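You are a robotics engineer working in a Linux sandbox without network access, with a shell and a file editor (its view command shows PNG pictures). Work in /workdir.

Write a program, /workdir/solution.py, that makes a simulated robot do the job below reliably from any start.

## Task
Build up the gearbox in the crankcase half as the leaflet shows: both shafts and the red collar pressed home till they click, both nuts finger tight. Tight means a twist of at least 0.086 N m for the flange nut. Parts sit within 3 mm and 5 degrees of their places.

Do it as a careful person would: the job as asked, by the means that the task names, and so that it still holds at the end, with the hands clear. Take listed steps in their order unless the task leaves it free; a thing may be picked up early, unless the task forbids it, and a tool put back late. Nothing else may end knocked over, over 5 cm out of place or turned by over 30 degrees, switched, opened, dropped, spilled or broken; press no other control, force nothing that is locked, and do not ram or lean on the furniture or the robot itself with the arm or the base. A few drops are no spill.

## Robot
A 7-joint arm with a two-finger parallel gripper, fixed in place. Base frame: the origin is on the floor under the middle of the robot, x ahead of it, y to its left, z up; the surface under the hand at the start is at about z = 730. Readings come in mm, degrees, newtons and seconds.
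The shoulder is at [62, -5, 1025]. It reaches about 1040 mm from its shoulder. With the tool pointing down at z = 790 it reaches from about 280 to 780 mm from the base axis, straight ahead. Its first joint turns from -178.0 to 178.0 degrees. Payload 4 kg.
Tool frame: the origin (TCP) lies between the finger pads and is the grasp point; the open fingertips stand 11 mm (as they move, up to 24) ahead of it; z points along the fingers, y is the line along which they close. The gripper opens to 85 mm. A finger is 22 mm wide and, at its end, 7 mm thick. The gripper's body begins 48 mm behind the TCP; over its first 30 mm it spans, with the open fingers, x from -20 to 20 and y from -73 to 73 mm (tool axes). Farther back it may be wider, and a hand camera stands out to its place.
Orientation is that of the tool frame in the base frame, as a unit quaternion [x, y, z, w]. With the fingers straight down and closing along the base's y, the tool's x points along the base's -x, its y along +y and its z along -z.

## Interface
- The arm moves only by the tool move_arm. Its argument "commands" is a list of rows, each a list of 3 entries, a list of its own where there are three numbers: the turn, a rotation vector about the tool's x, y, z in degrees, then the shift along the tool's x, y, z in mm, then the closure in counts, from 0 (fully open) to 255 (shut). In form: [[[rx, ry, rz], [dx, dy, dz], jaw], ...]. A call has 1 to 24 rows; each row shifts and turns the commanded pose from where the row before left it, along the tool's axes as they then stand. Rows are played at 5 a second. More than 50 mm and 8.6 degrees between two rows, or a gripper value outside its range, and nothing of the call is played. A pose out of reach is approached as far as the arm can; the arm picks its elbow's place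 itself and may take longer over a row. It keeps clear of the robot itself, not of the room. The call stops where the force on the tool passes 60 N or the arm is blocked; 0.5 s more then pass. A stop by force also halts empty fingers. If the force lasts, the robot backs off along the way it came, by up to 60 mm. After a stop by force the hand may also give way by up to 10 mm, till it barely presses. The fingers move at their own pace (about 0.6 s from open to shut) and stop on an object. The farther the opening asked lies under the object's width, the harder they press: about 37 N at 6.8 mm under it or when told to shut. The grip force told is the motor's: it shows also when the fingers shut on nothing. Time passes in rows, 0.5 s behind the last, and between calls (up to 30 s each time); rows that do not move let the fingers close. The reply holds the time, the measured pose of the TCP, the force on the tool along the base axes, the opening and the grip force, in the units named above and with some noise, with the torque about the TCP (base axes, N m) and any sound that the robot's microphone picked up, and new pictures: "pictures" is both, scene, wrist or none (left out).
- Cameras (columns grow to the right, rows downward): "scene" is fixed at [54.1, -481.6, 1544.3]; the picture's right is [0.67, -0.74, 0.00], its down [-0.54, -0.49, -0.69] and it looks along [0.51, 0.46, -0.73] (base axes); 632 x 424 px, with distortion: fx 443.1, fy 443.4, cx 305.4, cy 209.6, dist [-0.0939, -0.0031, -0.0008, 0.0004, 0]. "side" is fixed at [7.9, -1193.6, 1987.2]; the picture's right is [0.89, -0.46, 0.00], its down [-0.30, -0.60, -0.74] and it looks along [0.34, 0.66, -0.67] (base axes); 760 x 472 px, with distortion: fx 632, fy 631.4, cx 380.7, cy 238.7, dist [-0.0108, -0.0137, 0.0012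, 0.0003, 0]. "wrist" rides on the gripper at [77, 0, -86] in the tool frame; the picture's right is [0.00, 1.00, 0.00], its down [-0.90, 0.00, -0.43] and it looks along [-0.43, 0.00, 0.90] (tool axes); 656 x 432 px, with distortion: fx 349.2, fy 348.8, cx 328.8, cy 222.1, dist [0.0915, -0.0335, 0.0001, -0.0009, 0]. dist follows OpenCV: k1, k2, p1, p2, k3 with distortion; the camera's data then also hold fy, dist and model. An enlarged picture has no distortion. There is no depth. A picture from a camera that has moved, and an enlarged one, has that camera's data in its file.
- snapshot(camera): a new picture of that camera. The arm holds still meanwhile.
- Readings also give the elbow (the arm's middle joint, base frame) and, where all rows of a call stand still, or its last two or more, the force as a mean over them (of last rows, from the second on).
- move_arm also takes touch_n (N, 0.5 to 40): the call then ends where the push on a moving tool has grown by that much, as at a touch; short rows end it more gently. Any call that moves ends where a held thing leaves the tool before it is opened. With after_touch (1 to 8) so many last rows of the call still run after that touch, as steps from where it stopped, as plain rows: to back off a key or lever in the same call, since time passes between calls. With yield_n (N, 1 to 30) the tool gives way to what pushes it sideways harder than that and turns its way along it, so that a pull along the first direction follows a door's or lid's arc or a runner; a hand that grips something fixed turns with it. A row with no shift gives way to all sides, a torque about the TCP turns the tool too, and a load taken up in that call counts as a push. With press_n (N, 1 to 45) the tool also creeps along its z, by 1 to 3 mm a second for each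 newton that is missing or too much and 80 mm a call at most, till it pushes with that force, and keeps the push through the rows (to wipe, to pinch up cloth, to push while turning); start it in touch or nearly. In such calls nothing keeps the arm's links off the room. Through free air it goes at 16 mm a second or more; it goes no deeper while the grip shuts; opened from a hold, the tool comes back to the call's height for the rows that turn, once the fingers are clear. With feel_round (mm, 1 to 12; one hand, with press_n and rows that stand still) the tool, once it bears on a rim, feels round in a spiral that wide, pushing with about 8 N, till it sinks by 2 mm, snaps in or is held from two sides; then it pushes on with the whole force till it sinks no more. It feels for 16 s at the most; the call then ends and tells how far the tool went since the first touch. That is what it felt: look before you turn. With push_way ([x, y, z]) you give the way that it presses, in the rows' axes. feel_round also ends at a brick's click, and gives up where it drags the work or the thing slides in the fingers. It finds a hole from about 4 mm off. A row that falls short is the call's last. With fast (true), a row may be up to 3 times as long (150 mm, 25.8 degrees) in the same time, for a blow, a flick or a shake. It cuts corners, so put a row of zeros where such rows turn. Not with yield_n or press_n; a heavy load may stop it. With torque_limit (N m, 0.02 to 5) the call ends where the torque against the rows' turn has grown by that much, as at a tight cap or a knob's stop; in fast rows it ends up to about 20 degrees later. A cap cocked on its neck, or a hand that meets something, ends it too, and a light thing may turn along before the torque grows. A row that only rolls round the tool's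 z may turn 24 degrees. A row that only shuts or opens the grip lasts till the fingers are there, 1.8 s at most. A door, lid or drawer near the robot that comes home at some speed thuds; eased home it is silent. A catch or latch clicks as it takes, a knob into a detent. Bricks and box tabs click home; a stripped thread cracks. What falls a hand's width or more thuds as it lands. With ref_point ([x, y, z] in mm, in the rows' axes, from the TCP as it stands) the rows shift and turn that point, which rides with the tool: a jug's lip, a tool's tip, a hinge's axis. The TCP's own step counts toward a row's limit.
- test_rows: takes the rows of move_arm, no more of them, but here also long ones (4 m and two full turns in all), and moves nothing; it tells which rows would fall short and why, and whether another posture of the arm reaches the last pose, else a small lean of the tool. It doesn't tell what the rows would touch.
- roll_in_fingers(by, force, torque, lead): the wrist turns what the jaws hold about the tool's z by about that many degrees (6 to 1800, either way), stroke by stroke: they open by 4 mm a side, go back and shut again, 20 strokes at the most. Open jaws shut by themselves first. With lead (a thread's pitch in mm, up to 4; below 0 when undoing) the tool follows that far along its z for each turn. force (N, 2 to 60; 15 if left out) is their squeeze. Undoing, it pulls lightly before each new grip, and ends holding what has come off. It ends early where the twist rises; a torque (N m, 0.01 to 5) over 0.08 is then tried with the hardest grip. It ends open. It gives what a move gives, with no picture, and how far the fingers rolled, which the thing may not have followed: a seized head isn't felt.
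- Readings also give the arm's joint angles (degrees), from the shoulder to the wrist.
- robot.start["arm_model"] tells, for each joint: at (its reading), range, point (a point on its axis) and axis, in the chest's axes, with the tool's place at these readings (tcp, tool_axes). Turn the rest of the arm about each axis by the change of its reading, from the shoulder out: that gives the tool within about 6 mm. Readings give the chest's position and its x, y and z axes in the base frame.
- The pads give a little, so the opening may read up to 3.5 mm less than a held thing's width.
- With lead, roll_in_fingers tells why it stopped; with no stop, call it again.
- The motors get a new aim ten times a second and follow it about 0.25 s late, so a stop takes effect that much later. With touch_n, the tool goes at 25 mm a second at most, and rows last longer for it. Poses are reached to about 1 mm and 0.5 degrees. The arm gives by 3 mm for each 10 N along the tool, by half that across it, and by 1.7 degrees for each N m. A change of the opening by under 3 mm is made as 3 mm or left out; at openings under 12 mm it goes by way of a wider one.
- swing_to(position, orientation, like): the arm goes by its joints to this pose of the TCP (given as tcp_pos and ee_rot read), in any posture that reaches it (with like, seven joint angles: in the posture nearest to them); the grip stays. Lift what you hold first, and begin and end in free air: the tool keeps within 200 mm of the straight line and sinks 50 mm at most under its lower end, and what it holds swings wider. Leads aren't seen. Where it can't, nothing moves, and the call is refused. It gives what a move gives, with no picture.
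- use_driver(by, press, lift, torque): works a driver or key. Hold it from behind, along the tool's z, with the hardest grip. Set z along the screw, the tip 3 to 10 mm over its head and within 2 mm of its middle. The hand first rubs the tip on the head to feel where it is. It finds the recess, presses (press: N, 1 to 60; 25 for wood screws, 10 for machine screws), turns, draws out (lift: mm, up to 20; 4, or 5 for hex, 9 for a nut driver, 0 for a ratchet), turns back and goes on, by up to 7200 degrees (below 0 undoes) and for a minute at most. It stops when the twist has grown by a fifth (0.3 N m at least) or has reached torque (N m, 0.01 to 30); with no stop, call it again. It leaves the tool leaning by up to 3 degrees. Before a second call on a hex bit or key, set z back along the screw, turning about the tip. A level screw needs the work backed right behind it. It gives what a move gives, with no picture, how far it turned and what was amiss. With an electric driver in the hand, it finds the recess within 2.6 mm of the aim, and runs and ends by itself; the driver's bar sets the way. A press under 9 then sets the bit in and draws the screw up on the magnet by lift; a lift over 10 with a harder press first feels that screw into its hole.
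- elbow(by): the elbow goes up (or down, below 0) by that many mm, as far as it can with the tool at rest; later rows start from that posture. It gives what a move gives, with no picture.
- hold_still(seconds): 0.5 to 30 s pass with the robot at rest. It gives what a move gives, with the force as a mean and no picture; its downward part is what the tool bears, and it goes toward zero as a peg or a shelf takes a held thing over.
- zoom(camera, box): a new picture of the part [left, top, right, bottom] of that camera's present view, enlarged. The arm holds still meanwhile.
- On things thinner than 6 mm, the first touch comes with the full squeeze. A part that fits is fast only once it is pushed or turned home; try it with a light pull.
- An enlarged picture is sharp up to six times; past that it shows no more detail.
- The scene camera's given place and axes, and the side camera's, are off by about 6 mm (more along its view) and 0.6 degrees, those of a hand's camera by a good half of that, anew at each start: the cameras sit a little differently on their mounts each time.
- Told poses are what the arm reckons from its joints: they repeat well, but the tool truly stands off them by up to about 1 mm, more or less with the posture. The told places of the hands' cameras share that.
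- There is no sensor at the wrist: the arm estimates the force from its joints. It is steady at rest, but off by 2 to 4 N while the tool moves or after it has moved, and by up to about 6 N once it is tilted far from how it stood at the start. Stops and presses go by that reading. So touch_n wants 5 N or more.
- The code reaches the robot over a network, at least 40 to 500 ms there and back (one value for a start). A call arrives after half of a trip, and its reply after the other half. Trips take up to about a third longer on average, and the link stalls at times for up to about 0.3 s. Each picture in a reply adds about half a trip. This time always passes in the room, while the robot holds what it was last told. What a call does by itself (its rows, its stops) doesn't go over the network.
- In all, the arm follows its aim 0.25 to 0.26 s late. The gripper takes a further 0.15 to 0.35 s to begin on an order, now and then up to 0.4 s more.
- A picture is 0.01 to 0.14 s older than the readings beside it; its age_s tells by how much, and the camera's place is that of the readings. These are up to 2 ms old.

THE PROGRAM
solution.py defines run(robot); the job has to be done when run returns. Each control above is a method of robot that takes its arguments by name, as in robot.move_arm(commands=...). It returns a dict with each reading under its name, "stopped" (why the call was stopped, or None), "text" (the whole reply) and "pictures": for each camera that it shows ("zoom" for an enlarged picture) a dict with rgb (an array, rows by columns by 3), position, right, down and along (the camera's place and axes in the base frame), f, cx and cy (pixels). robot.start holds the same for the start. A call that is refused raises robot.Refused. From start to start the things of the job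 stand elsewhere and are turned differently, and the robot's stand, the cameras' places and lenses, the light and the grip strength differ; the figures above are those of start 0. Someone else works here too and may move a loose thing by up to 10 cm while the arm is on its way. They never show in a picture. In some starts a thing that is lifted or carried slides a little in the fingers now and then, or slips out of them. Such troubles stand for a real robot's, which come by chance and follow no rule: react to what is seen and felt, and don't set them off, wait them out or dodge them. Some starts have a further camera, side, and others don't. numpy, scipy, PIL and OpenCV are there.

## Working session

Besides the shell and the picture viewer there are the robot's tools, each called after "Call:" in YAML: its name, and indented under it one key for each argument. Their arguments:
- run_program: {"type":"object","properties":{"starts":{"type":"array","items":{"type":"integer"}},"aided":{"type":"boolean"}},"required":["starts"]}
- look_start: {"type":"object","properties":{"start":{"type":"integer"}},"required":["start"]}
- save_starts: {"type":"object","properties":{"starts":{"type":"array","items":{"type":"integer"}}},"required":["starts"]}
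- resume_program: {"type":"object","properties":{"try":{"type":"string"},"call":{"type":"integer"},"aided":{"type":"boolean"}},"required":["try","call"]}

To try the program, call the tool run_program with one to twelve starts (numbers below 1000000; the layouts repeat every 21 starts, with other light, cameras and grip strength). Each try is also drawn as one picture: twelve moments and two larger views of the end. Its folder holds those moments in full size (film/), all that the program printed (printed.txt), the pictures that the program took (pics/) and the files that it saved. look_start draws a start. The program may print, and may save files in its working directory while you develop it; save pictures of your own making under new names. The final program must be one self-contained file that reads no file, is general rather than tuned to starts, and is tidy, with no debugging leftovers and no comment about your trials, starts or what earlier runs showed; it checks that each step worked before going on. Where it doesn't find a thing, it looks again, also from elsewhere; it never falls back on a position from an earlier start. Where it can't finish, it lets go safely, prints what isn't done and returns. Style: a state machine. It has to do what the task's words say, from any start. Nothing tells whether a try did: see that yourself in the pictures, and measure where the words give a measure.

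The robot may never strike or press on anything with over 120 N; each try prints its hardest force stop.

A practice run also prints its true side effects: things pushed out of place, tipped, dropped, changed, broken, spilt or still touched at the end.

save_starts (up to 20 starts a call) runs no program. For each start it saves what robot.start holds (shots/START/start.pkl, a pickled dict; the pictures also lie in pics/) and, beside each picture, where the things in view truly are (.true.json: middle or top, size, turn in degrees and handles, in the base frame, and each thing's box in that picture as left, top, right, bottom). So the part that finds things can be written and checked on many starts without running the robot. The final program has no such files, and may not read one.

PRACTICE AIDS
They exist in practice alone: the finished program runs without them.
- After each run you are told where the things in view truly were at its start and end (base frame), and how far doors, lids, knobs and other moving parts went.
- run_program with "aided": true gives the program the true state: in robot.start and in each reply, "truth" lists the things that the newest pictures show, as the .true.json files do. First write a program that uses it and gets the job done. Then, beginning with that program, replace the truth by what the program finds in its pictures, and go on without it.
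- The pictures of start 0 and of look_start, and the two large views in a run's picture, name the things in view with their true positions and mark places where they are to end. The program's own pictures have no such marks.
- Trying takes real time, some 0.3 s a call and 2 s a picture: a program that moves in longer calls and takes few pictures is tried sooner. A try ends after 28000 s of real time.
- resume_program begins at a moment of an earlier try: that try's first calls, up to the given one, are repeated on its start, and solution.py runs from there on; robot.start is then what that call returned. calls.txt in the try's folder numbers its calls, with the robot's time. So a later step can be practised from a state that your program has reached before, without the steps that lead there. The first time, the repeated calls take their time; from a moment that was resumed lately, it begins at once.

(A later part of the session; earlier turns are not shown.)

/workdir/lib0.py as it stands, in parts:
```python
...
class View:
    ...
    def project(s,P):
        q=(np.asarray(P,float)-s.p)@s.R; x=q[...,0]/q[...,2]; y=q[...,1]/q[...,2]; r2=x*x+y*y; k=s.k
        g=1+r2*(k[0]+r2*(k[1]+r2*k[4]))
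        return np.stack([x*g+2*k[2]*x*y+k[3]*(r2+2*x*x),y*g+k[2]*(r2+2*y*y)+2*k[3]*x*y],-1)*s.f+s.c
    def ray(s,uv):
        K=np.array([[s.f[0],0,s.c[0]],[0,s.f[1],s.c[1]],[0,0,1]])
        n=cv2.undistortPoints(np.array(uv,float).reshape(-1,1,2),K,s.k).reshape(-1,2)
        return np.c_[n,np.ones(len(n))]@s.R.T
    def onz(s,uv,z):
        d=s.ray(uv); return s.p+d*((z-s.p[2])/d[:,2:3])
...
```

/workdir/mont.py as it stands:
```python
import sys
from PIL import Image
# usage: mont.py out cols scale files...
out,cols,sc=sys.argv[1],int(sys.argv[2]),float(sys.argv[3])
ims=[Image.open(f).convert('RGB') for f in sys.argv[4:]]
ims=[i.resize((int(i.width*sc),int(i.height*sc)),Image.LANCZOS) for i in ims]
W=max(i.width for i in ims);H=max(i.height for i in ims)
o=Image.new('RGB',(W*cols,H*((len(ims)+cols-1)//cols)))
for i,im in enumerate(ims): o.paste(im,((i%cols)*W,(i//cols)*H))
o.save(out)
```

```bash
cd /workdir; awk '{print NR": "$0}' runs/004_start0/printed.txt | grep -n -B2 -A1 -E "err \[ *-?[0-9]{2,}" | head -20 | cut -c1-200; ls runs/004_start0; python3 -c "
import pickle,numpy as np,cv2
d=pickle.load(open('runs/004_start0/geo.pkl','rb'))
print([(i,e['name']) for i,e in enumerate(d)])
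def mont(idx,cols,fn,sc=.6):
    ims=[cv2.resize(d[i]['zoom']['rgb'],(int(656*sc),int(437*sc)),interpolation=cv2.INTER_AREA) for i in idx]
    while len(ims)%cols: ims.append(ims[0]*0)
    cv2.imwrite(fn,np.vstack([np.hstack(ims[i:i+cols]) for i in range(0,len(ims),cols)])[...,::-1])
mont(range(8,24),4,'my/a.png')
mont(range(24,48),4,'my/b.png')
mont(range(48,60),4,'my/c.png')
"
```

```text
47-47: go [724. 252. 920.] err [-2.6  0.2  0.7] [ 0.07 -0.35  0.1 ] F [0.1, 0.0, 0.1] w 85.1 t 70.2
48-48: go [724. 252. 920.] err [-2.6 -0.4  0.4] [ 0.17 -0.3   0.1 ] F [0.2, -1.1, 0.5] w 85.1 t 71.1
49:49: go [739. 278. 920.] err [-17.6  -26.38   0.5 ] [ 0.17 -0.3   0.1 ] F [0.1, -0.8, 0.5] w 85.1 t 72.1
50:50: go [739. 278. 920.] err [-17.6  -26.38   0.5 ] [ 0.17 -0.3   0.1 ] F [0.2, -0.8, 0.6] w 85.1 t 72.9
51:51: go [600 100 940] err [-18.3 -26.3  -1.1] [ 0.16 -0.16 -0.  ] F [0.8, 0.4, 0.8] w 85.1 t 76.0
52:52: go [600   0 940] err [-18.2 -26.   -1. ] [ 0.49 -0.32 -0.  ] F [1.2, 0.7, 0.7] w 85.1 t 77.1
53:53: go [600.   0. 900.] err [-17.7 -26.   -1.5] [ 0.16 -0.32 -0.  ] F [-0.3, 2.1, 0.8] w 85.1 t 77.9
54:54: go [509.5 343.6 900. ] err [-17.7 -25.1  -1. ] [ 0.   -0.32 -0.16] F [-0.3, -0.2, 1.7] w 85.1 t 80.3
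55:55: go [509.5 343.6 830. ] err [-17.5 -25.6  -0.6] [ 0.16 -0.32 -0.08] F [0.6, -0.7, 0.6] w 85.1 t 81.3
56:56: go [509.5 343.6 830. ] err [-17.5 -25.8  -1. ] [ 0.16 -0.32 -0.08] F [0.8, -0.8, 0.5] w 85.1 t 82.1
57:57: go [471.9 357.3 830. ] err [-17.11 -25.78  -1.5 ] [ 0.3  -0.29 -0.04] F [1.0, -0.4, 0.1] w 85.1 t 85.8
58:58: go [471.9 357.3 830. ] err [-16.91 -25.58  -1.5 ] [ 0.3  -0.29 -0.15] F [1.0, 0.4, 1.2] w 85.1 t 86.6
59:59: go [471.9 357.3 900. ] err [-17.51 -25.58  -1.9 ] [ 0.3  -0.29 -0.04] F [1.0, 0.6, 1.5] w 85.1 t 88.5
60:60: go [626 350 900] err [-17.4 -26.   -0.9] [ 0.   -0.32 -0.  ] F [-0.9, 0.4, -0.2] w 85.1 t 92.7
61:61: go [626. 350. 830.] err [-17.3 -25.2   0.3] [ 0.   -0.32 -0.  ] F [0.4, 2.0, -0.7] w 85.1 t 93.8
62:62: go [626. 350. 830.] err [-17.3 -25.3   0. ] [ 0.   -0.32 -0.  ] F [0.3, 1.9, -0.6] w 85.1 t 94.6
63:63: go [588.4 363.7 830. ] err [-17.21 -25.38  -0.6 ] [ 0.15 -0.49 -0.17] F [0.8, 0.2, 1.9] w 85.1 t 98.2
64:64: go [588.4 363.7 830. ] err [-17.11 -25.38  -0.7 ] [ 0.15 -0.49 -0.17] F [0.9, 0.3, 1.9] w 85.1 t 99.0
65:65: go [588.4 363.7 900. ] err [-16.91 -26.08  -1.  ] [ 0.15 -0.49 -0.17] F [0.8, 0.5, 1.4] w 85.1 t 100.9
66:66: go [580 262 900] err [-17.7 -25.3  -1.3] [ 0.49 -0.32 -0.  ] F [1.2, -0.6, 0.9] w 85.1 t 104.3
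calls.txt
film
film.png
geo.pkl
pics
printed.txt
solution.py
[(0, 'bearings'), (1, 'bearings'), (2, 'bearings'), (3, 'bearings'), (4, 'bearings'), (5, 'bearings'), (6, 'bearings'), (7, 'bearings'), (8, 'bearings'), (9, 'bearings'), (10, 'stud'), (11, 'stud'), (12, 'stud'), (13, 'stud'), (14, 'stud'), (15, 'stud'), (16, 'darktop'), (17, 'darkfoot'), (18, 'brighttop'), (19, 'brightfoot'), (20, 'darktop'), (21, 'darkfoot'), (22, 'brighttop'), (23, 'brightfoot'), (24, 'nut'), (25, 'nut'), (26, 'large'), (27, 'large'), (28, 'yb'), (29, 'yb'), (30, 'tube'), (31, 'tube'), (32, 'rd'), (33, 'rd'), (34, 'gd'), (35, 'gd'), (36, 'seal'), (37, 'seal'), (38, 'small'), (39, 'small'), (40, 'bd'), (41, 'bd'), (42, 'yd'), (43, 'yd'), (44, 'rb'), (45, 'rb'), (46, 'gb'), (47, 'gb'), (48, 'sprocket'), (49, 'sprocket'), (50, 'nut2'), (51, 'nut2'), (52, 'bridge'), (53, 'bridge'), (54, 'bridge'), (55, 'bridge'), (56, 'bb'), (57, 'bb'), (58, 'collar'), (59, 'collar')]
```

View /workdir/my/a.png

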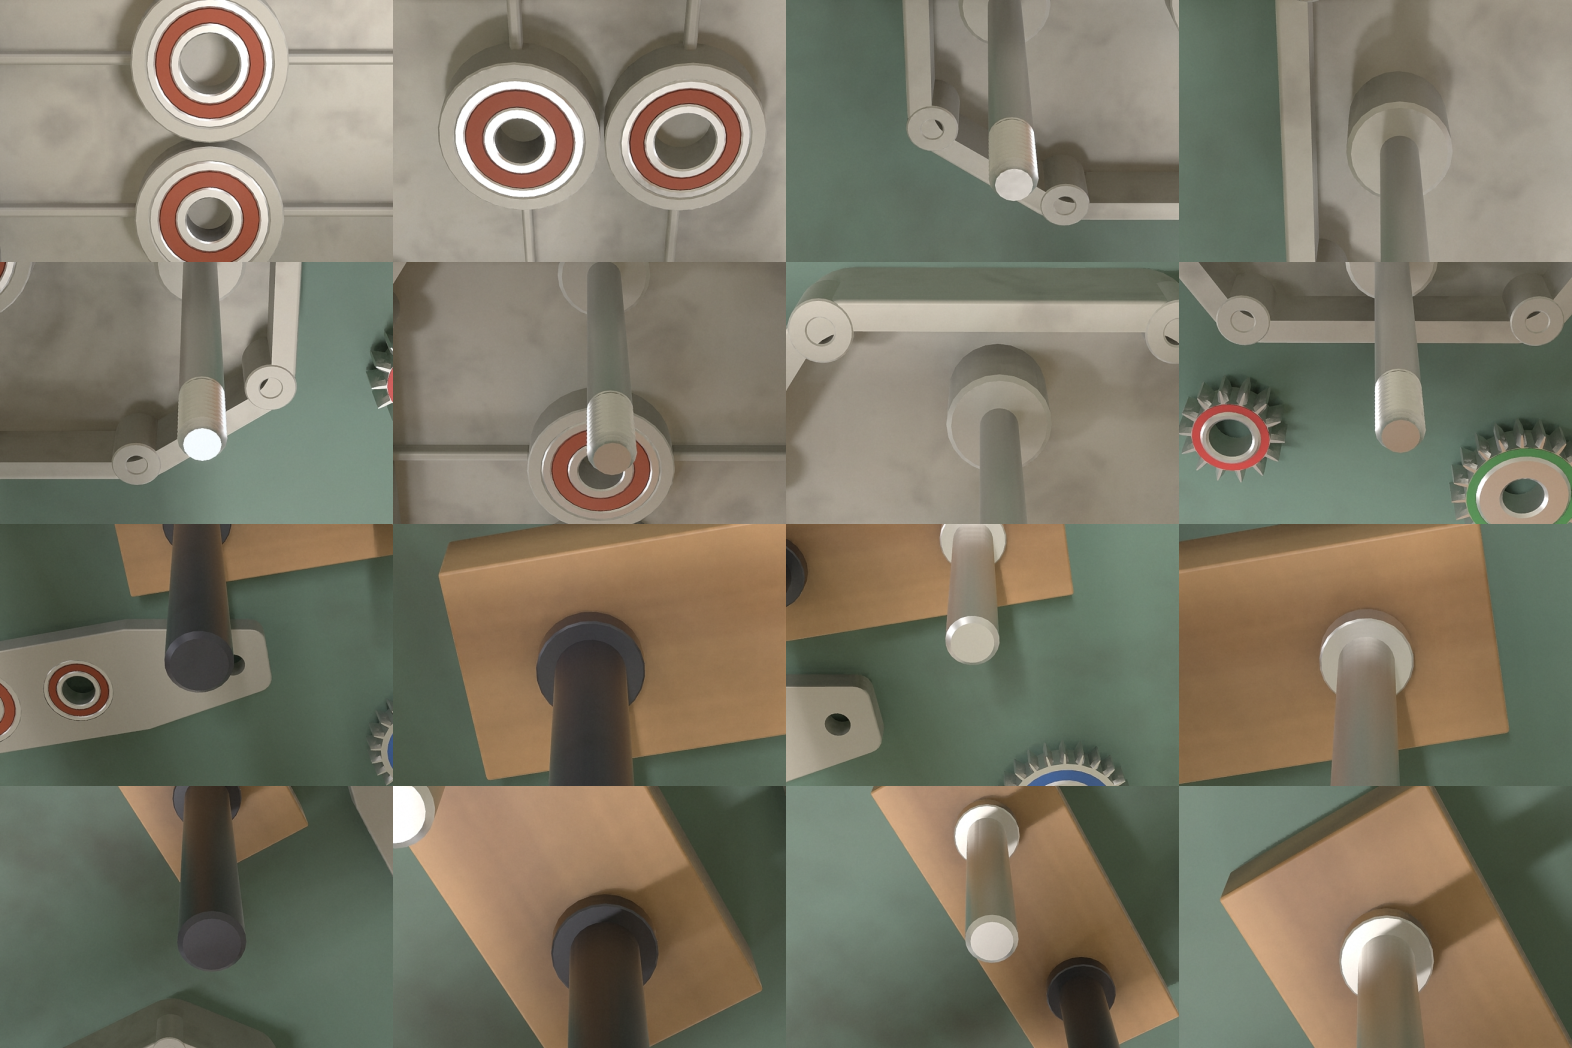

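View /workdir/my/b.png

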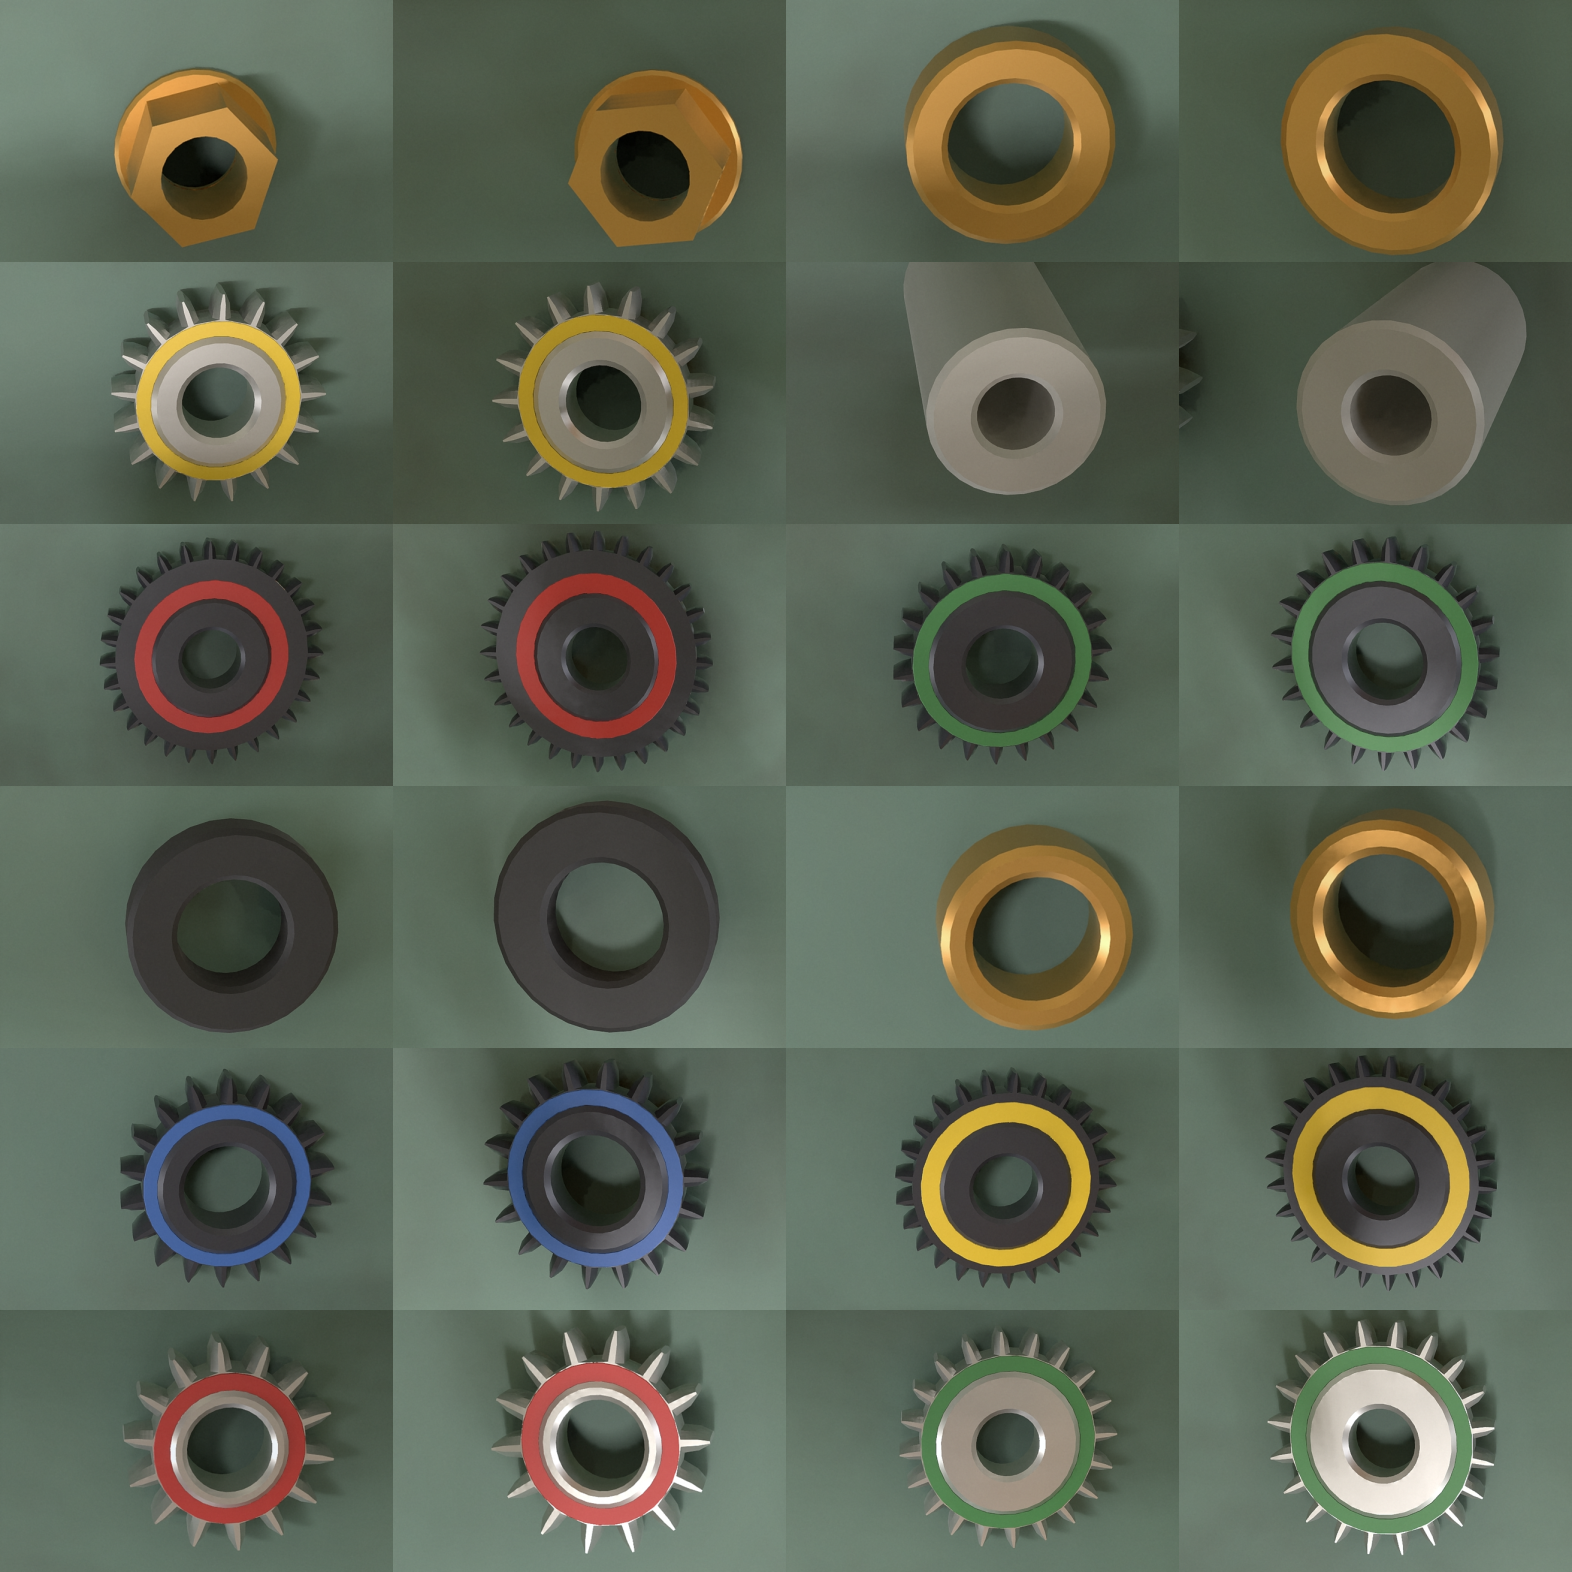

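View /workdir/my/c.png

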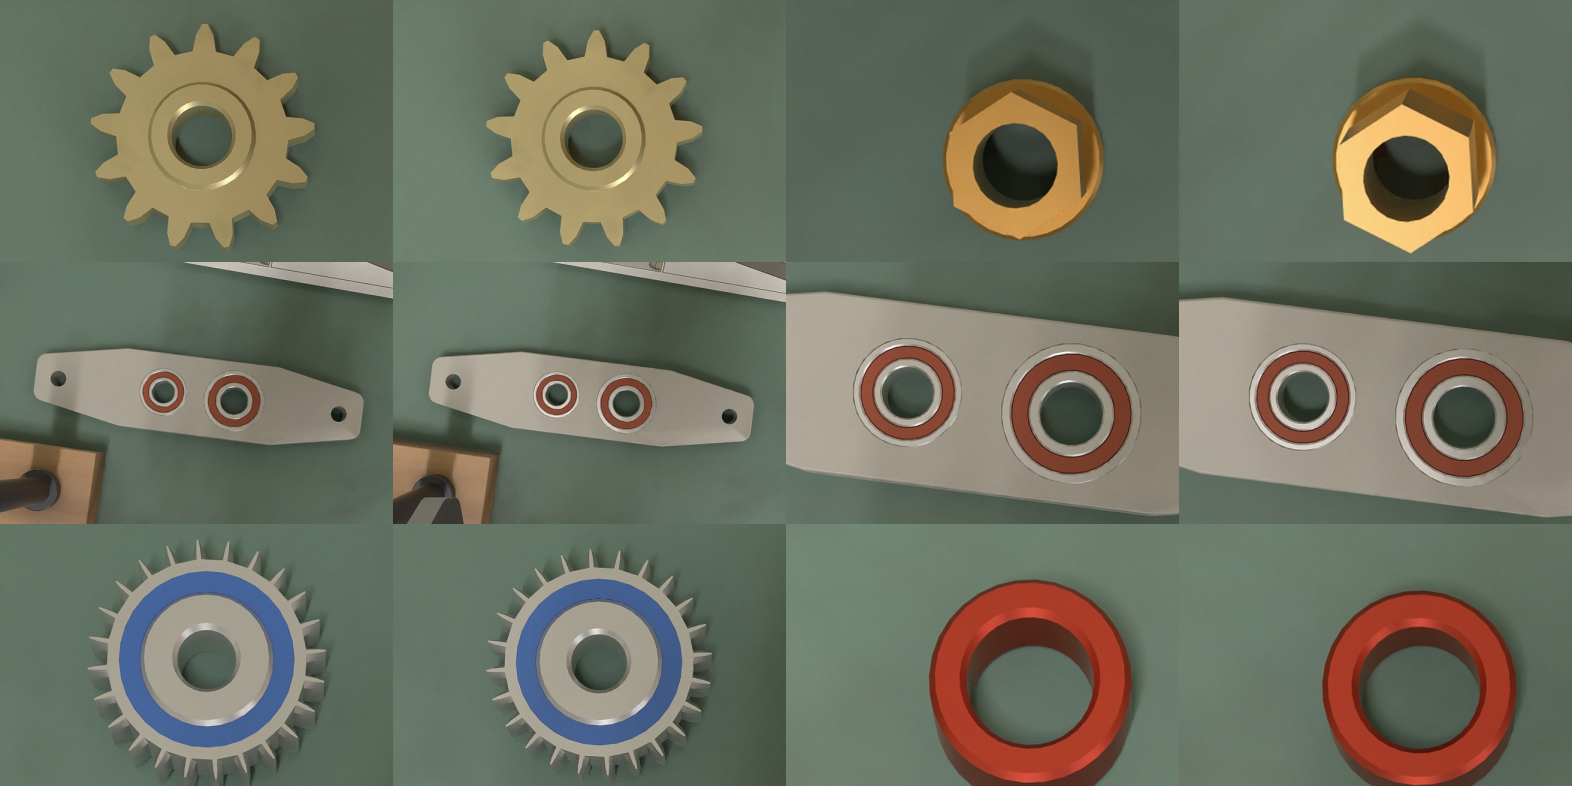

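```bash
cd /workdir && cat > meas.py <<'E'
from lib0 import *
from scipy.optimize import least_squares
from scipy.ndimage import gaussian_filter1d
import copy
def corrected(v,x):
    w=copy.copy(v); w.p=v.p+v.R@x[:3]; w.R=v.R@Rot.from_rotvec(x[3:6],degrees=True).as_matrix(); return w
def samp(ch,uv):
    return cv2.remap(ch,uv[...,0].astype(np.float32),uv[...,1].astype(np.float32),cv2.INTER_LINEAR,borderMode=cv2.BORDER_REPLICATE)
def circ(c,r,t): return np.array(c)+np.stack([r*np.cos(t),r*np.sin(t),0*t],-1)
def edges(v,ch,c,r,sign,reach,n=120):
    t=np.arange(n)*2*np.pi/n
    a=v.project(circ(c,r,t)); b=v.project(circ(c,r+.1,t)); d=(b-a); L=np.linalg.norm(d,axis=1,keepdims=True); d/=L
    w=int(reach*L.mean()*10)+2
    s=np.arange(-w,w+.1,.5)
    pr=samp(ch,a[:,None]+s[None,:,None]*d[:,None])
    g=gaussian_filter1d(pr,2,axis=1,order=1)
    if g.ndim==3: g=np.linalg.norm(g,axis=2)
    else: g=g*sign if sign else abs(g)
    k=np.clip(g.argmax(1),1,len(s)-2); i=np.arange(n)
    den=g[i,k-1]-2*g[i,k]+g[i,k+1]; off=np.clip(.5*(g[i,k-1]-g[i,k+1])/np.minimum(den,-1e-9),-1,1)
    uv=a+(s[k]+off*.5)[:,None]*d
    H,W=ch.shape[:2]
    ok=(g[i,k]>.3*np.median(g[i,k]))&(uv[:,0]>3)&(uv[:,0]<W-4)&(uv[:,1]>3)&(uv[:,1]<H-4)
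    return uv[ok]
def red(v): f=v.rgb.astype(np.float32); return f[...,0]-f[...,1]
if __name__=='__main__':
    d=pickle.load(open('runs/004_start0/geo.pkl','rb'))
    V=[View(e['zoom']) for e in d[:10]]
    # seeds
    obs=[]
    for i,v in enumerate(V):
        m=(red(v)>45).astype(np.uint8); n,lab,st,ce=cv2.connectedComponentsWithStats(m)
        for k in range(1,n):
            if st[k,4]<1500: continue
            ys,xs=np.nonzero(lab==k); P=v.onz(np.c_[xs,ys],752)
            A=np.c_[2*P[:,:2],np.ones(len(P))]; s=np.linalg.lstsq(A,(P[:,:2]**2).sum(1),rcond=None)[0]
            rr=np.hypot(*(P[:,:2]-s[:2]).T); lo,hi=np.percentile(rr,[1,99])
            print(i,s[:2].round(2),lo.round(2),hi.round(2))
            b=int(s[1]>0)
            obs.append((i,b,0,edges(v,red(v),[*s[:2],752],lo,1,1.)))
            obs.append((i,b,1,edges(v,red(v),[*s[:2],752],hi,-1,1.)))
    def res(x,split=False):
        o=[]
        for i,b,j,uv in obs:
            P=corrected(V[i],x).onz(uv,x[10]); o.append(np.hypot(*(P[:,:2]-x[6+2*b:8+2*b]).T)-x[11+2*b+j])
        return o if split else np.concatenate(o)
    s=least_squares(res,[0,0,0,0,0,0,620,-20,620,20,752,10,14,9,13],loss='soft_l1',f_scale=.1)
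    print(s.x.round(3),np.median(abs(s.fun)))
    for (i,b,j,uv) in obs:
        if j==1:
            P=corrected(V[i],s.x).onz(uv,s.x[10]); A=np.c_[2*P[:,:2],np.ones(len(P))]; q=np.linalg.lstsq(A,(P[:,:2]**2).sum(1),rcond=None)[0]
            print(i,b,(q[:2]-s.x[6+2*b:8+2*b]).round(2),np.sqrt(q[2]+q[:2]@q[:2]).round(3),d[i]['q'])
    np.save('my/cal0.npy',s.x[:6])
    for e in d[::6]:
        v=View(e['wide']); print((e['R'].T@(v.p-e['tcp'])).round(2),(e['R'].T@v.R).round(4).ravel())
E
python3 meas.py
```

```text
0 [626.01  21.49] 9.87 14.26
0 [625.9  -22.73] 11.09 14.6
1 [624.15  24.07] 9.89 14.24
1 [623.99 -20.13] 11.03 14.65
2 [623.63  18.33] 9.9 14.23
2 [623.5  -25.83] 11.08 14.58
3 [624.    20.95] 9.7 14.28
3 [623.88 -22.67] 10.9 14.67
4 [616.13 -24.7 ] 11.09 14.57
4 [616.26  19.49] 10.01 14.12
5 [619.49 -25.24] 11.15 14.52
5 [619.62  18.98] 10.01 14.13
6 [617.22 -17.38] 11.02 14.61
6 [617.36  26.68] 9.87 14.23
7 [616.89 -20.02] 10.89 14.66
7 [617.03  23.51] 9.66 14.28
8 [617.13 -18.49] 10.79 14.44
8 [617.27  24.76] 9.68 14.0
9 [616.57 -25.27] 11.15 14.69
9 [616.7   19.23] 10.06 14.24
[-2.78000e+00 -3.89900e+00  5.94000e+00 -1.65000e-01 -3.00000e-03
 -4.28000e-01  6.20623e+02 -2.06200e+01  6.20452e+02  2.13770e+01
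  7.55826e+02  1.04140e+01  1.39940e+01  9.31100e+00  1.36120e+01] 0.08435769903801393
0 1 [ 0.14 -0.13] 13.624 [1.9, 41.7, 3.5, 75.7, -2.4, 62.8, 136.8]
0 0 [ 0.18 -0.22] 14.023 [1.9, 41.7, 3.5, 75.7, -2.4, 62.8, 136.8]
1 1 [ 0.15 -0.04] 13.598 [-2.6, 47.5, 3.2, 63.8, -2.3, 68.8, 140.5]
1 0 [ 0.13 -0.08] 14.006 [-2.6, 47.5, 3.2, 63.8, -2.3, 68.8, 140.5]
2 1 [-0.06  0.13] 13.604 [7.7, 42.0, 14.3, 75.7, -10.5, 63.6, 97.8]
2 0 [-0.07  0.09] 13.987 [7.7, 42.0, 14.3, 75.7, -10.5, 63.6, 97.8]
3 1 [-0.12  0.06] 13.607 [2.0, 42.5, 15.2, 75.0, -11.2, 64.1, 104.4]
3 0 [-0.13  0.01] 14.006 [2.0, 42.5, 15.2, 75.0, -11.2, 64.1, 104.4]
4 0 [-0.01  0.05] 13.981 [19.0, 44.9, 36.3, 76.6, -27.1, 67.0, 19.7]
4 1 [-0.05  0.1 ] 13.611 [19.0, 44.9, 36.3, 76.6, -27.1, 67.0, 19.7]
5 0 [ 0.3  -0.06] 13.945 [23.1, 38.3, 38.3, 90.5, -26.3, 60.3, 22.3]
5 1 [ 0.29 -0.01] 13.58 [23.1, 38.3, 38.3, 90.5, -26.3, 60.3, 22.3]
6 0 [-0.18 -0.07] 13.991 [28.4, 51.8, 58.3, 76.9, -43.7, 74.8, -59.4]
6 1 [-0.17 -0.14] 13.635 [28.4, 51.8, 58.3, 76.9, -43.7, 74.8, -59.4]
7 0 [-0.05  0.14] 13.963 [34.0, 52.0, 57.9, 75.9, -43.5, 75.1, -66.0]
7 1 [-0.06  0.1 ] 13.586 [34.0, 52.0, 57.9, 75.9, -43.5, 75.1, -66.0]
8 0 [-0.02  0.04] 13.98 [27.7, 46.1, 61.0, 67.5, -39.1, 86.6, -63.8]
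8 1 [-0.01 -0.05] 13.613 [27.7, 46.1, 61.0, 67.5, -39.1, 86.6, -63.8]
9 0 [0.   0.01] 13.995 [11.2, 60.7, 35.6, 44.8, -26.5, 100.9, 13.4]
9 1 [ 0.01 -0.03] 13.656 [11.2, 60.7, 35.6, 44.8, -26.5, 100.9, 13.4]
[ 7.572e+01  1.000e-02 -8.640e+01] [-1.600e-03 -9.031e-01 -4.294e-01  1.000e+00 -1.000e-04 -3.400e-03
  3.000e-03 -4.294e-01  9.031e-01]
[ 77.22  -0.9  -86.29] [-1.100e-03 -9.035e-01 -4.286e-01  1.000e+00 -1.400e-03  4.000e-04
 -9.000e-04 -4.286e-01  9.035e-01]
[ 77.8    0.47 -85.9 ] [-5.000e-04 -9.020e-01 -4.317e-01  1.000e+00 -1.100e-03  1.100e-03
 -1.400e-03 -4.317e-01  9.020e-01]
[ 75.88  -0.39 -85.94] [-9.000e-04 -9.034e-01 -4.287e-01  1.000e+00  0.000e+00 -2.100e-03
  1.900e-03 -4.287e-01  9.034e-01]
[ 76.55   0.98 -86.18] [-1.100e-03 -9.026e-01 -4.305e-01  1.000e+00 -1.000e-04 -2.400e-03
  2.100e-03 -4.305e-01  9.026e-01]
[ 76.44   0.61 -85.88] [-5.000e-04 -9.023e-01 -4.312e-01  1.000e+00  3.000e-04 -1.900e-03
  1.900e-03 -4.312e-01  9.023e-01]
[ 76.39   0.47 -85.97] [-1.300e-03 -9.017e-01 -4.324e-01  1.000e+00 -9.000e-04 -1.200e-03
  7.000e-04 -4.324e-01  9.017e-01]
[ 76.27   0.81 -86.37] [-1.000e-03 -9.021e-01 -4.315e-01  1.000e+00 -6.000e-04 -1.200e-03
  8.000e-04 -4.315e-01  9.021e-01]
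[ 7.758e+01  8.000e-02 -8.542e+01] [-1.000e-04 -9.021e-01 -4.315e-01  1.000e+00 -8.000e-04  1.500e-03
 -1.700e-03 -4.315e-01  9.021e-01]
[ 77.44   0.39 -85.83] [-0.0013 -0.9021 -0.4314  1.     -0.0021  0.0014 -0.0022 -0.4314  0.9021]
```

```bash
cd /workdir && cat > meas2.py <<'E'
from meas import *
d=pickle.load(open('runs/004_start0/geo.pkl','rb')); cal=np.load('my/cal0.npy')
A=[];b=[]
for e in d:
    v=View(e['wide']); A.append(np.c_[v.R,np.eye(3)]); b.append(e['tcp']-v.p)
A=np.vstack(A);b=np.concatenate(b); s=np.linalg.lstsq(A,b,rcond=None)[0]; print('tcp in cam, bias',s.round(2),(A@s-b).std())
M=Rot.from_matrix([e['R'].T@View(e['wide']).R for e in d]).mean().as_matrix(); print(M.round(5), M@s[:3])
V=[corrected(View(e['zoom']),cal) for e in d]
def chan(v,k):
    f=v.rgb.astype(np.float32); R,G,B=f[...,0],f[...,1],f[...,2]
    return dict(r=R-G,y=(R+G)/2-B,g=G-(R+B)/2,b=B-(R+G)/2,o=R-B,all=f,m=R-G)[k]
def fitring(idx,k,c,z,circles,reach=1.0,fixz=False):
    x=np.array([c[0],c[1],z]+[r for r,_,_ in circles],float)
    for it,rc in enumerate((reach*2,reach,.5,.3)):
        obs=[(i,j,edges(V[i],chan(V[i],k),x[:3]+[0,0,dz],x[3+j],sg,rc)) for i in idx for j,(_,sg,dz) in enumerate(circles)]
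        def res(x):
            return np.concatenate([np.hypot(*(V[i].onz(uv,x[2]+circles[j][2])[:,:2]-x[:2]).T)-x[3+j] for i,j,uv in obs]+[[(x[2]-z)*(30 if fixz else 0)]])
        s=least_squares(res,x,loss='cauchy',f_scale=.1); x=s.x
    print(d[idx[0]]['name'],x.round(2),np.median(abs(s.fun)).round(3))
    return x
def seed(i,k,z,th):
    m=(chan(V[i],k)>th).astype(np.uint8); n,lab,st,ce=cv2.connectedComponentsWithStats(m); j=1+st[1:,4].argmax()
    ys,xs=np.nonzero(lab==j); P=V[i].onz(np.c_[xs,ys],z)[:,:2]; c=P.mean(0); rr=np.hypot(*(P-c).T); return c,np.percentile(rr,[2,98])
def rect(i,c,z,half,n=400):
    g=np.linspace(-half,half,n); X,Y=np.meshgrid(g,-g); uv=V[i].project(np.stack([c[0]+X,c[1]+Y,z+0*X],-1)); return samp(V[i].rgb,uv)
if __name__=='__main__':
    out={}
    for i,k,th in ((28,'y',60),(32,'r',50),(34,'g',35),(40,'b',30),(42,'y',60),(44,'r',50),(46,'g',35),(56,'b',30)):
        c,(lo,hi)=seed(i,k,741,th)
        x=fitring([i,i+1],k,c,741,[(lo,1,0),(hi,-1,0)])
        out[d[i]['name']]=(i,x)
    ims=[]
    for n,(i,x) in out.items():
        im=rect(i+1,x,x[2],32,480)
        for r in range(5,31,5): cv2.line(im,(int(240+r*7.5),235),(int(240+r*7.5),245),(255,0,255))
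        ims.append(im)
        t=np.arange(360)*np.pi/180; rs=np.arange(4,32,.05)
        pr=np.stack([samp(V[i+1].rgb.astype(np.float32),V[i+1].project(circ(x[:3],r,t))[None])[0] for r in rs])
        g=np.median(np.linalg.norm(gaussian_filter1d(pr,2,axis=0,order=1),axis=2),axis=1)
        pk=[(round(rs[j],2),round(float(g[j]),1)) for j in range(1,len(g)-1) if g[j]>g[j-1] and g[j]>=g[j+1] and g[j]>.8]
        print(n,[(float(a),b) for a,b in pk])
    cv2.imwrite('my/a.png',np.vstack([np.hstack(ims[:4]),np.hstack(ims[4:])])[...,::-1])
E
python3 meas2.py
```

```text
tcp in cam, bias [ 1.4000e-01  3.2230e+01  1.1095e+02 -7.2000e-01  6.2000e-01  1.0000e-01] 0.16322168823776906
[[-1.3600e-03 -9.0232e-01 -4.3107e-01]
 [ 1.0000e+00 -1.3700e-03 -2.8000e-04]
 [-3.3000e-04 -4.3107e-01  9.0232e-01]] [-7.69077141e+01  6.29919986e-02  8.62191669e+01]
yb [579.86 262.36 740.65  11.81  14.32] 0.083
rd [476.22  64.68 740.96  15.86  20.41] 0.041
gd [460.94 -78.81 741.32  15.84  19.27] 0.076
bd [ 470.36 -368.25  741.52   12.73   15.28] 0.081
yd [ 612.3  -269.61  741.52   15.82   20.37] 0.085
rb [ 574.97 -147.35  741.54    8.83   11.27] 0.089
gb [ 662.03 -167.87  741.24   14.37   17.24] 0.021
bb [835.45 262.44 740.6   14.36  18.85] 0.06
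yb [(6.2, 8.8), (6.5, 7.1), (7.2, 1.0), (11.05, 1.0), (11.3, 1.7), (11.7, 6.9), (11.95, 8.5), (14.3, 8.2), (14.5, 9.3)]
rd [(7.85, 5.1), (8.85, 1.5), (15.0, 1.9), (15.95, 11.0), (20.4, 10.9), (25.5, 3.4)]
gd [(7.8, 7.0), (8.8, 4.9), (9.0, 2.9), (14.9, 2.4), (15.05, 3.0), (15.9, 14.3), (19.4, 10.3)]
bd [(7.85, 5.4), (8.9, 4.1), (11.75, 1.5), (12.8, 13.6), (15.35, 12.2)]
yd [(7.7, 2.4), (7.85, 2.0), (8.7, 1.0), (9.05, 2.0), (15.7, 9.6), (16.0, 11.3), (20.2, 8.2), (20.5, 10.0), (22.55, 1.8)]
rb [(6.35, 18.0), (7.0, 9.0), (7.15, 10.9), (8.0, 9.7), (8.15, 11.0), (8.8, 9.0), (11.3, 19.4)]
gb [(6.3, 23.6), (7.35, 15.4), (13.4, 12.6), (13.5, 12.9), (14.3, 13.0), (17.25, 25.2), (17.5, 24.1), (17.95, 0.9)]
bb [(6.35, 14.8), (7.25, 4.5), (7.45, 1.7), (7.55, 1.8), (13.3, 1.9), (13.55, 5.7), (14.25, 7.9), (18.85, 19.2), (21.45, 17.6)]
```

```bash
cd /workdir && cat > meas3.py <<'E'
from meas2 import *
def prof(i,x,rmax=16):
    t=np.arange(360)*np.pi/180; rs=np.arange(2,rmax,.05)
    pr=np.stack([samp(V[i].rgb.astype(np.float32),V[i].project(circ(x[:3],r,t))[None])[0] for r in rs])
    g=np.median(np.linalg.norm(gaussian_filter1d(pr,2,axis=0,order=1),axis=2),axis=1)
    print('   ',[(float(round(rs[j],2)),round(float(g[j]),1)) for j in range(1,len(g)-1) if g[j]>g[j-1] and g[j]>=g[j+1] and g[j]>.6])
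def tri(pairs):
    A=np.zeros((3,3));b=np.zeros(3)
    for i,uv in pairs:
        r=V[i].ray([np.array(uv)/.6])[0]; r/=np.linalg.norm(r); Q=np.eye(3)-np.outer(r,r); A+=Q;b+=Q@V[i].p
    return np.linalg.solve(A,b)
def grid(im,half,step=5):
    n=im.shape[0]
    for r in np.arange(-100,101,step):
        k=int(round((n-1)/2+r*(n-1)/2/half)); c=(255,0,255) if r==0 else (0,255,255)
        if 0<=k<n: im[k,::4]=c; im[::4,k]=c
    return im
if __name__=='__main__':
    S={}
    S['nut']=(24,tri([(24,(204,178)),(25,(645-393,176))]))
    S['large']=(26,tri([(26,(1011-786,147)),(27,(1388-1179,147))]))
    S['tube']=(30,tri([(30,(1016-786,413-262)),(31,(1390-1179,414-262))]))
    S['seal']=(36,tri([(36,(232,934-786)),(37,(606-393,920-786))]))
    S['small']=(38,tri([(38,(1036-786,938-786)),(39,(1387-1179,923-786))]))
    S['sprocket']=(48,tri([(48,(202,135)),(49,(593-393,139))]))
    S['nut2']=(50,tri([(50,(1015-786,165)),(51,(1406-1179,178))]))
    S['collar']=(58,tri([(58,(1030-786,677-524)),(59,(1419-1179,686-524))]))
    print('stud',tri([(10,(1014-786,184)),(13,(611-393,458-262))]),tri([(12,(202,443-262)),(15,(1400-1179,435-262))]))
    print('boss',tri([(11,(1399-1179,148)),(14,(998-786,421-262))]))
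    print('darktop',tri([(16,(198,662-524)),(20,(211,940-786))]),'brighttop',tri([(18,(972-786,640-524)),(22,(992-786,939-786))]))
    print('darkfoot',tri([(17,(590-393,670-524)),(21,(604-393,953-786))]),'brightfoot',tri([(19,(1366-1179,662-524)),(23,(1386-1179,960-786))]))
    ims=[]
    for n,(i,x) in S.items():
        print(n,x.round(2)); prof(i,x,16 if n!='sprocket' else 31);prof(i+1,x,16 if n!='sprocket' else 31)
        h=16 if n!='sprocket' else 32
        ims.append(grid(rect(i+1,x,x[2],h,480),h))
    cv2.imwrite('my/a.png',np.vstack([np.hstack(ims[:4]),np.hstack(ims[4:])])[...,::-1])
    a=fitring([54,55],'r',tri([(54,(906-786,392-262)),(55,(1302-1179,397-262))]),740,[(8.2,1,0),(11.2,-1,0)])
    b=fitring([54,55],'r',tri([(54,(1071-786,413-262)),(55,(1464-1179,417-262))]),740,[(10.2,1,0),(14,-1,0)])
    prof(54,a,18);prof(54,b,18); print(np.linalg.norm(a[:2]-b[:2]))
    for i,uvs in ((52,[(58,378-262),(338,413-262)]),(53,[(453-393,381-262),(729-393,416-262)])): print(V[i].onz(np.array(uvs)/.6,740))
    cv2.imwrite('my/b.png',grid(rect(52,(a+b)/2,740,105,1000),105,10)[...,::-1].transpose(1,0,2)[340:660])
    for b in (0,1): prof(1,np.array([[620.7,-20.66,755.8],[620.6,21.35,755.8]][b]),24)
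E
python3 meas3.py; python3 mont.py my/c.png 1 1 my/a.png my/b.png
```

```text
tcp in cam, bias [ 1.4000e-01  3.2230e+01  1.1095e+02 -7.2000e-01  6.2000e-01  1.0000e-01] 0.16322168823776906
[[-1.3600e-03 -9.0232e-01 -4.3107e-01]
 [ 1.0000e+00 -1.3700e-03 -2.8000e-04]
 [-3.3000e-04 -4.3107e-01  9.0232e-01]] [-7.69077141e+01  6.29919986e-02  8.62191669e+01]
stud [620.54762773  82.87172501 844.14821455] [620.97042043 -82.96951846 843.84886289]
boss [620.21343779  83.04631798 763.15158896]
darktop [720.59178228 183.42958282 856.22910045] brighttop [720.27561812 247.14931512 829.84824778]
darkfoot [720.06304325 183.11015255 757.9367786 ] brightfoot [719.97521429 247.37087097 757.91321148]
nut [506.44 341.72 740.99]
    [(3.65, 0.8), (4.25, 9.9), (4.45, 10.6), (6.7, 2.1)]
    [(3.65, 1.1), (4.2, 7.1), (4.4, 6.6), (6.8, 0.9), (6.95, 0.8)]
large [625.94 350.84 740.1 ]
    [(2.2, 0.7), (2.3, 0.7), (2.65, 0.7), (7.7, 7.9), (7.85, 6.9), (8.7, 4.6), (12.15, 9.2), (12.85, 4.8), (13.05, 6.7)]
    [(7.75, 12.5), (8.55, 3.2), (12.3, 3.6), (13.0, 7.3)]
tube [563.03 205.48 784.  ]
    [(3.65, 0.7), (4.4, 5.2), (4.9, 7.0), (10.35, 3.8), (10.7, 4.8)]
    [(4.15, 2.1), (4.85, 2.7), (4.95, 3.1), (10.15, 2.4), (10.35, 1.4), (10.85, 0.6)]
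seal [ 373.09 -107.07  736.84]
    [(7.9, 3.3), (8.85, 0.6), (14.45, 0.6), (15.05, 3.6)]
    [(7.55, 2.2), (7.8, 0.8), (8.2, 1.9), (14.85, 2.5), (15.35, 3.9), (15.45, 3.8)]
small [ 346.49 -210.3   739.84]
    [(3.75, 1.6), (6.2, 8.1), (6.45, 8.7), (6.9, 0.9), (9.25, 4.9), (9.4, 5.1), (9.6, 6.1), (11.25, 0.7)]
    [(5.15, 0.6), (5.25, 0.6), (5.35, 0.6), (5.7, 1.0), (6.25, 9.5), (6.45, 6.4), (7.2, 13.7), (8.7, 10.0), (9.35, 6.4), (9.6, 5.8)]
sprocket [ 796.04 -301.24  741.78]
    [(5.3, 0.6), (5.4, 0.6), (5.75, 0.7), (6.1, 0.7), (6.3, 0.8), (6.5, 0.8), (6.7, 0.8), (6.8, 0.8), (7.65, 5.6), (7.85, 6.8), (8.65, 4.0), (12.8, 2.8), (13.0, 4.0), (13.35, 0.6), (13.7, 4.8), (13.9, 3.8)]
    [(5.85, 0.6), (6.4, 0.6), (7.6, 6.0), (7.9, 6.4), (8.35, 0.9), (8.65, 4.5), (8.95, 2.0), (12.75, 1.6), (13.0, 3.9), (13.7, 4.1), (13.95, 4.2), (22.1, 0.7)]
nut2 [743.16 -36.09 742.08]
    [(3.5, 0.9), (4.25, 21.2), (4.35, 24.2), (6.6, 0.7), (7.45, 5.4), (8.1, 0.7), (8.5, 0.9)]
    [(4.2, 27.9), (4.4, 25.8), (6.75, 5.4), (7.3, 2.1)]
collar [803.72 345.6  740.47]
    [(7.5, 3.2), (8.0, 1.4), (8.65, 8.2), (11.55, 7.8), (12.1, 1.5), (12.65, 1.8)]
    [(5.35, 0.6), (7.65, 7.3), (7.9, 6.0), (8.6, 7.0), (11.6, 7.2), (11.9, 1.5), (12.25, 6.9), (12.5, 6.6)]
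bridge [785.13 124.78 739.8    8.85  11.81] 0.069
bridge [786.05  82.81 740.06  11.05  15.1 ] 0.087
    [(4.75, 0.6), (5.7, 0.7), (6.0, 0.8), (6.7, 17.6), (7.05, 4.2), (8.2, 4.1), (8.55, 19.7), (9.1, 6.5), (11.55, 7.5), (11.9, 16.7), (12.05, 16.3), (12.2, 14.8), (13.5, 4.2), (13.7, 10.3), (13.85, 8.1), (14.05, 3.7)]
    [(6.7, 0.6), (6.95, 0.6), (7.35, 0.6), (7.5, 0.7), (7.9, 14.4), (8.1, 14.0), (10.75, 17.0), (10.95, 14.8), (11.3, 6.5), (14.9, 7.1), (15.2, 18.1), (17.65, 9.3)]
41.97995984492028
[[784.13982551 187.17674851 740.        ]
 [787.92813942  21.56428819 740.        ]]
[[784.31422989 186.69323211 740.        ]
 [787.73843291  21.03919285 740.        ]]
    [(5.25, 0.7), (5.85, 1.9), (7.7, 11.2), (8.15, 10.1), (8.3, 6.3), (9.8, 9.0), (10.25, 21.4), (10.55, 12.1), (13.9, 12.0), (14.2, 23.1), (14.6, 9.1), (16.1, 8.5), (16.5, 5.4), (16.85, 5.8), (20.05, 2.8), (20.45, 4.4)]
    [(2.6, 0.7), (2.8, 0.6), (3.15, 0.8), (3.45, 0.7), (3.65, 0.8), (3.8, 0.7), (4.15, 1.1), (4.95, 0.6), (5.05, 0.6), (5.2, 0.8), (6.2, 12.5), (6.65, 30.3), (8.8, 24.0), (9.15, 22.6), (9.5, 15.0), (13.45, 15.2), (13.75, 25.3), (14.2, 25.4), (16.15, 20.1), (16.5, 7.9), (16.9, 7.2), (20.1, 8.1), (20.45, 3.0), (21.7, 0.6), (22.1, 0.6)]
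```

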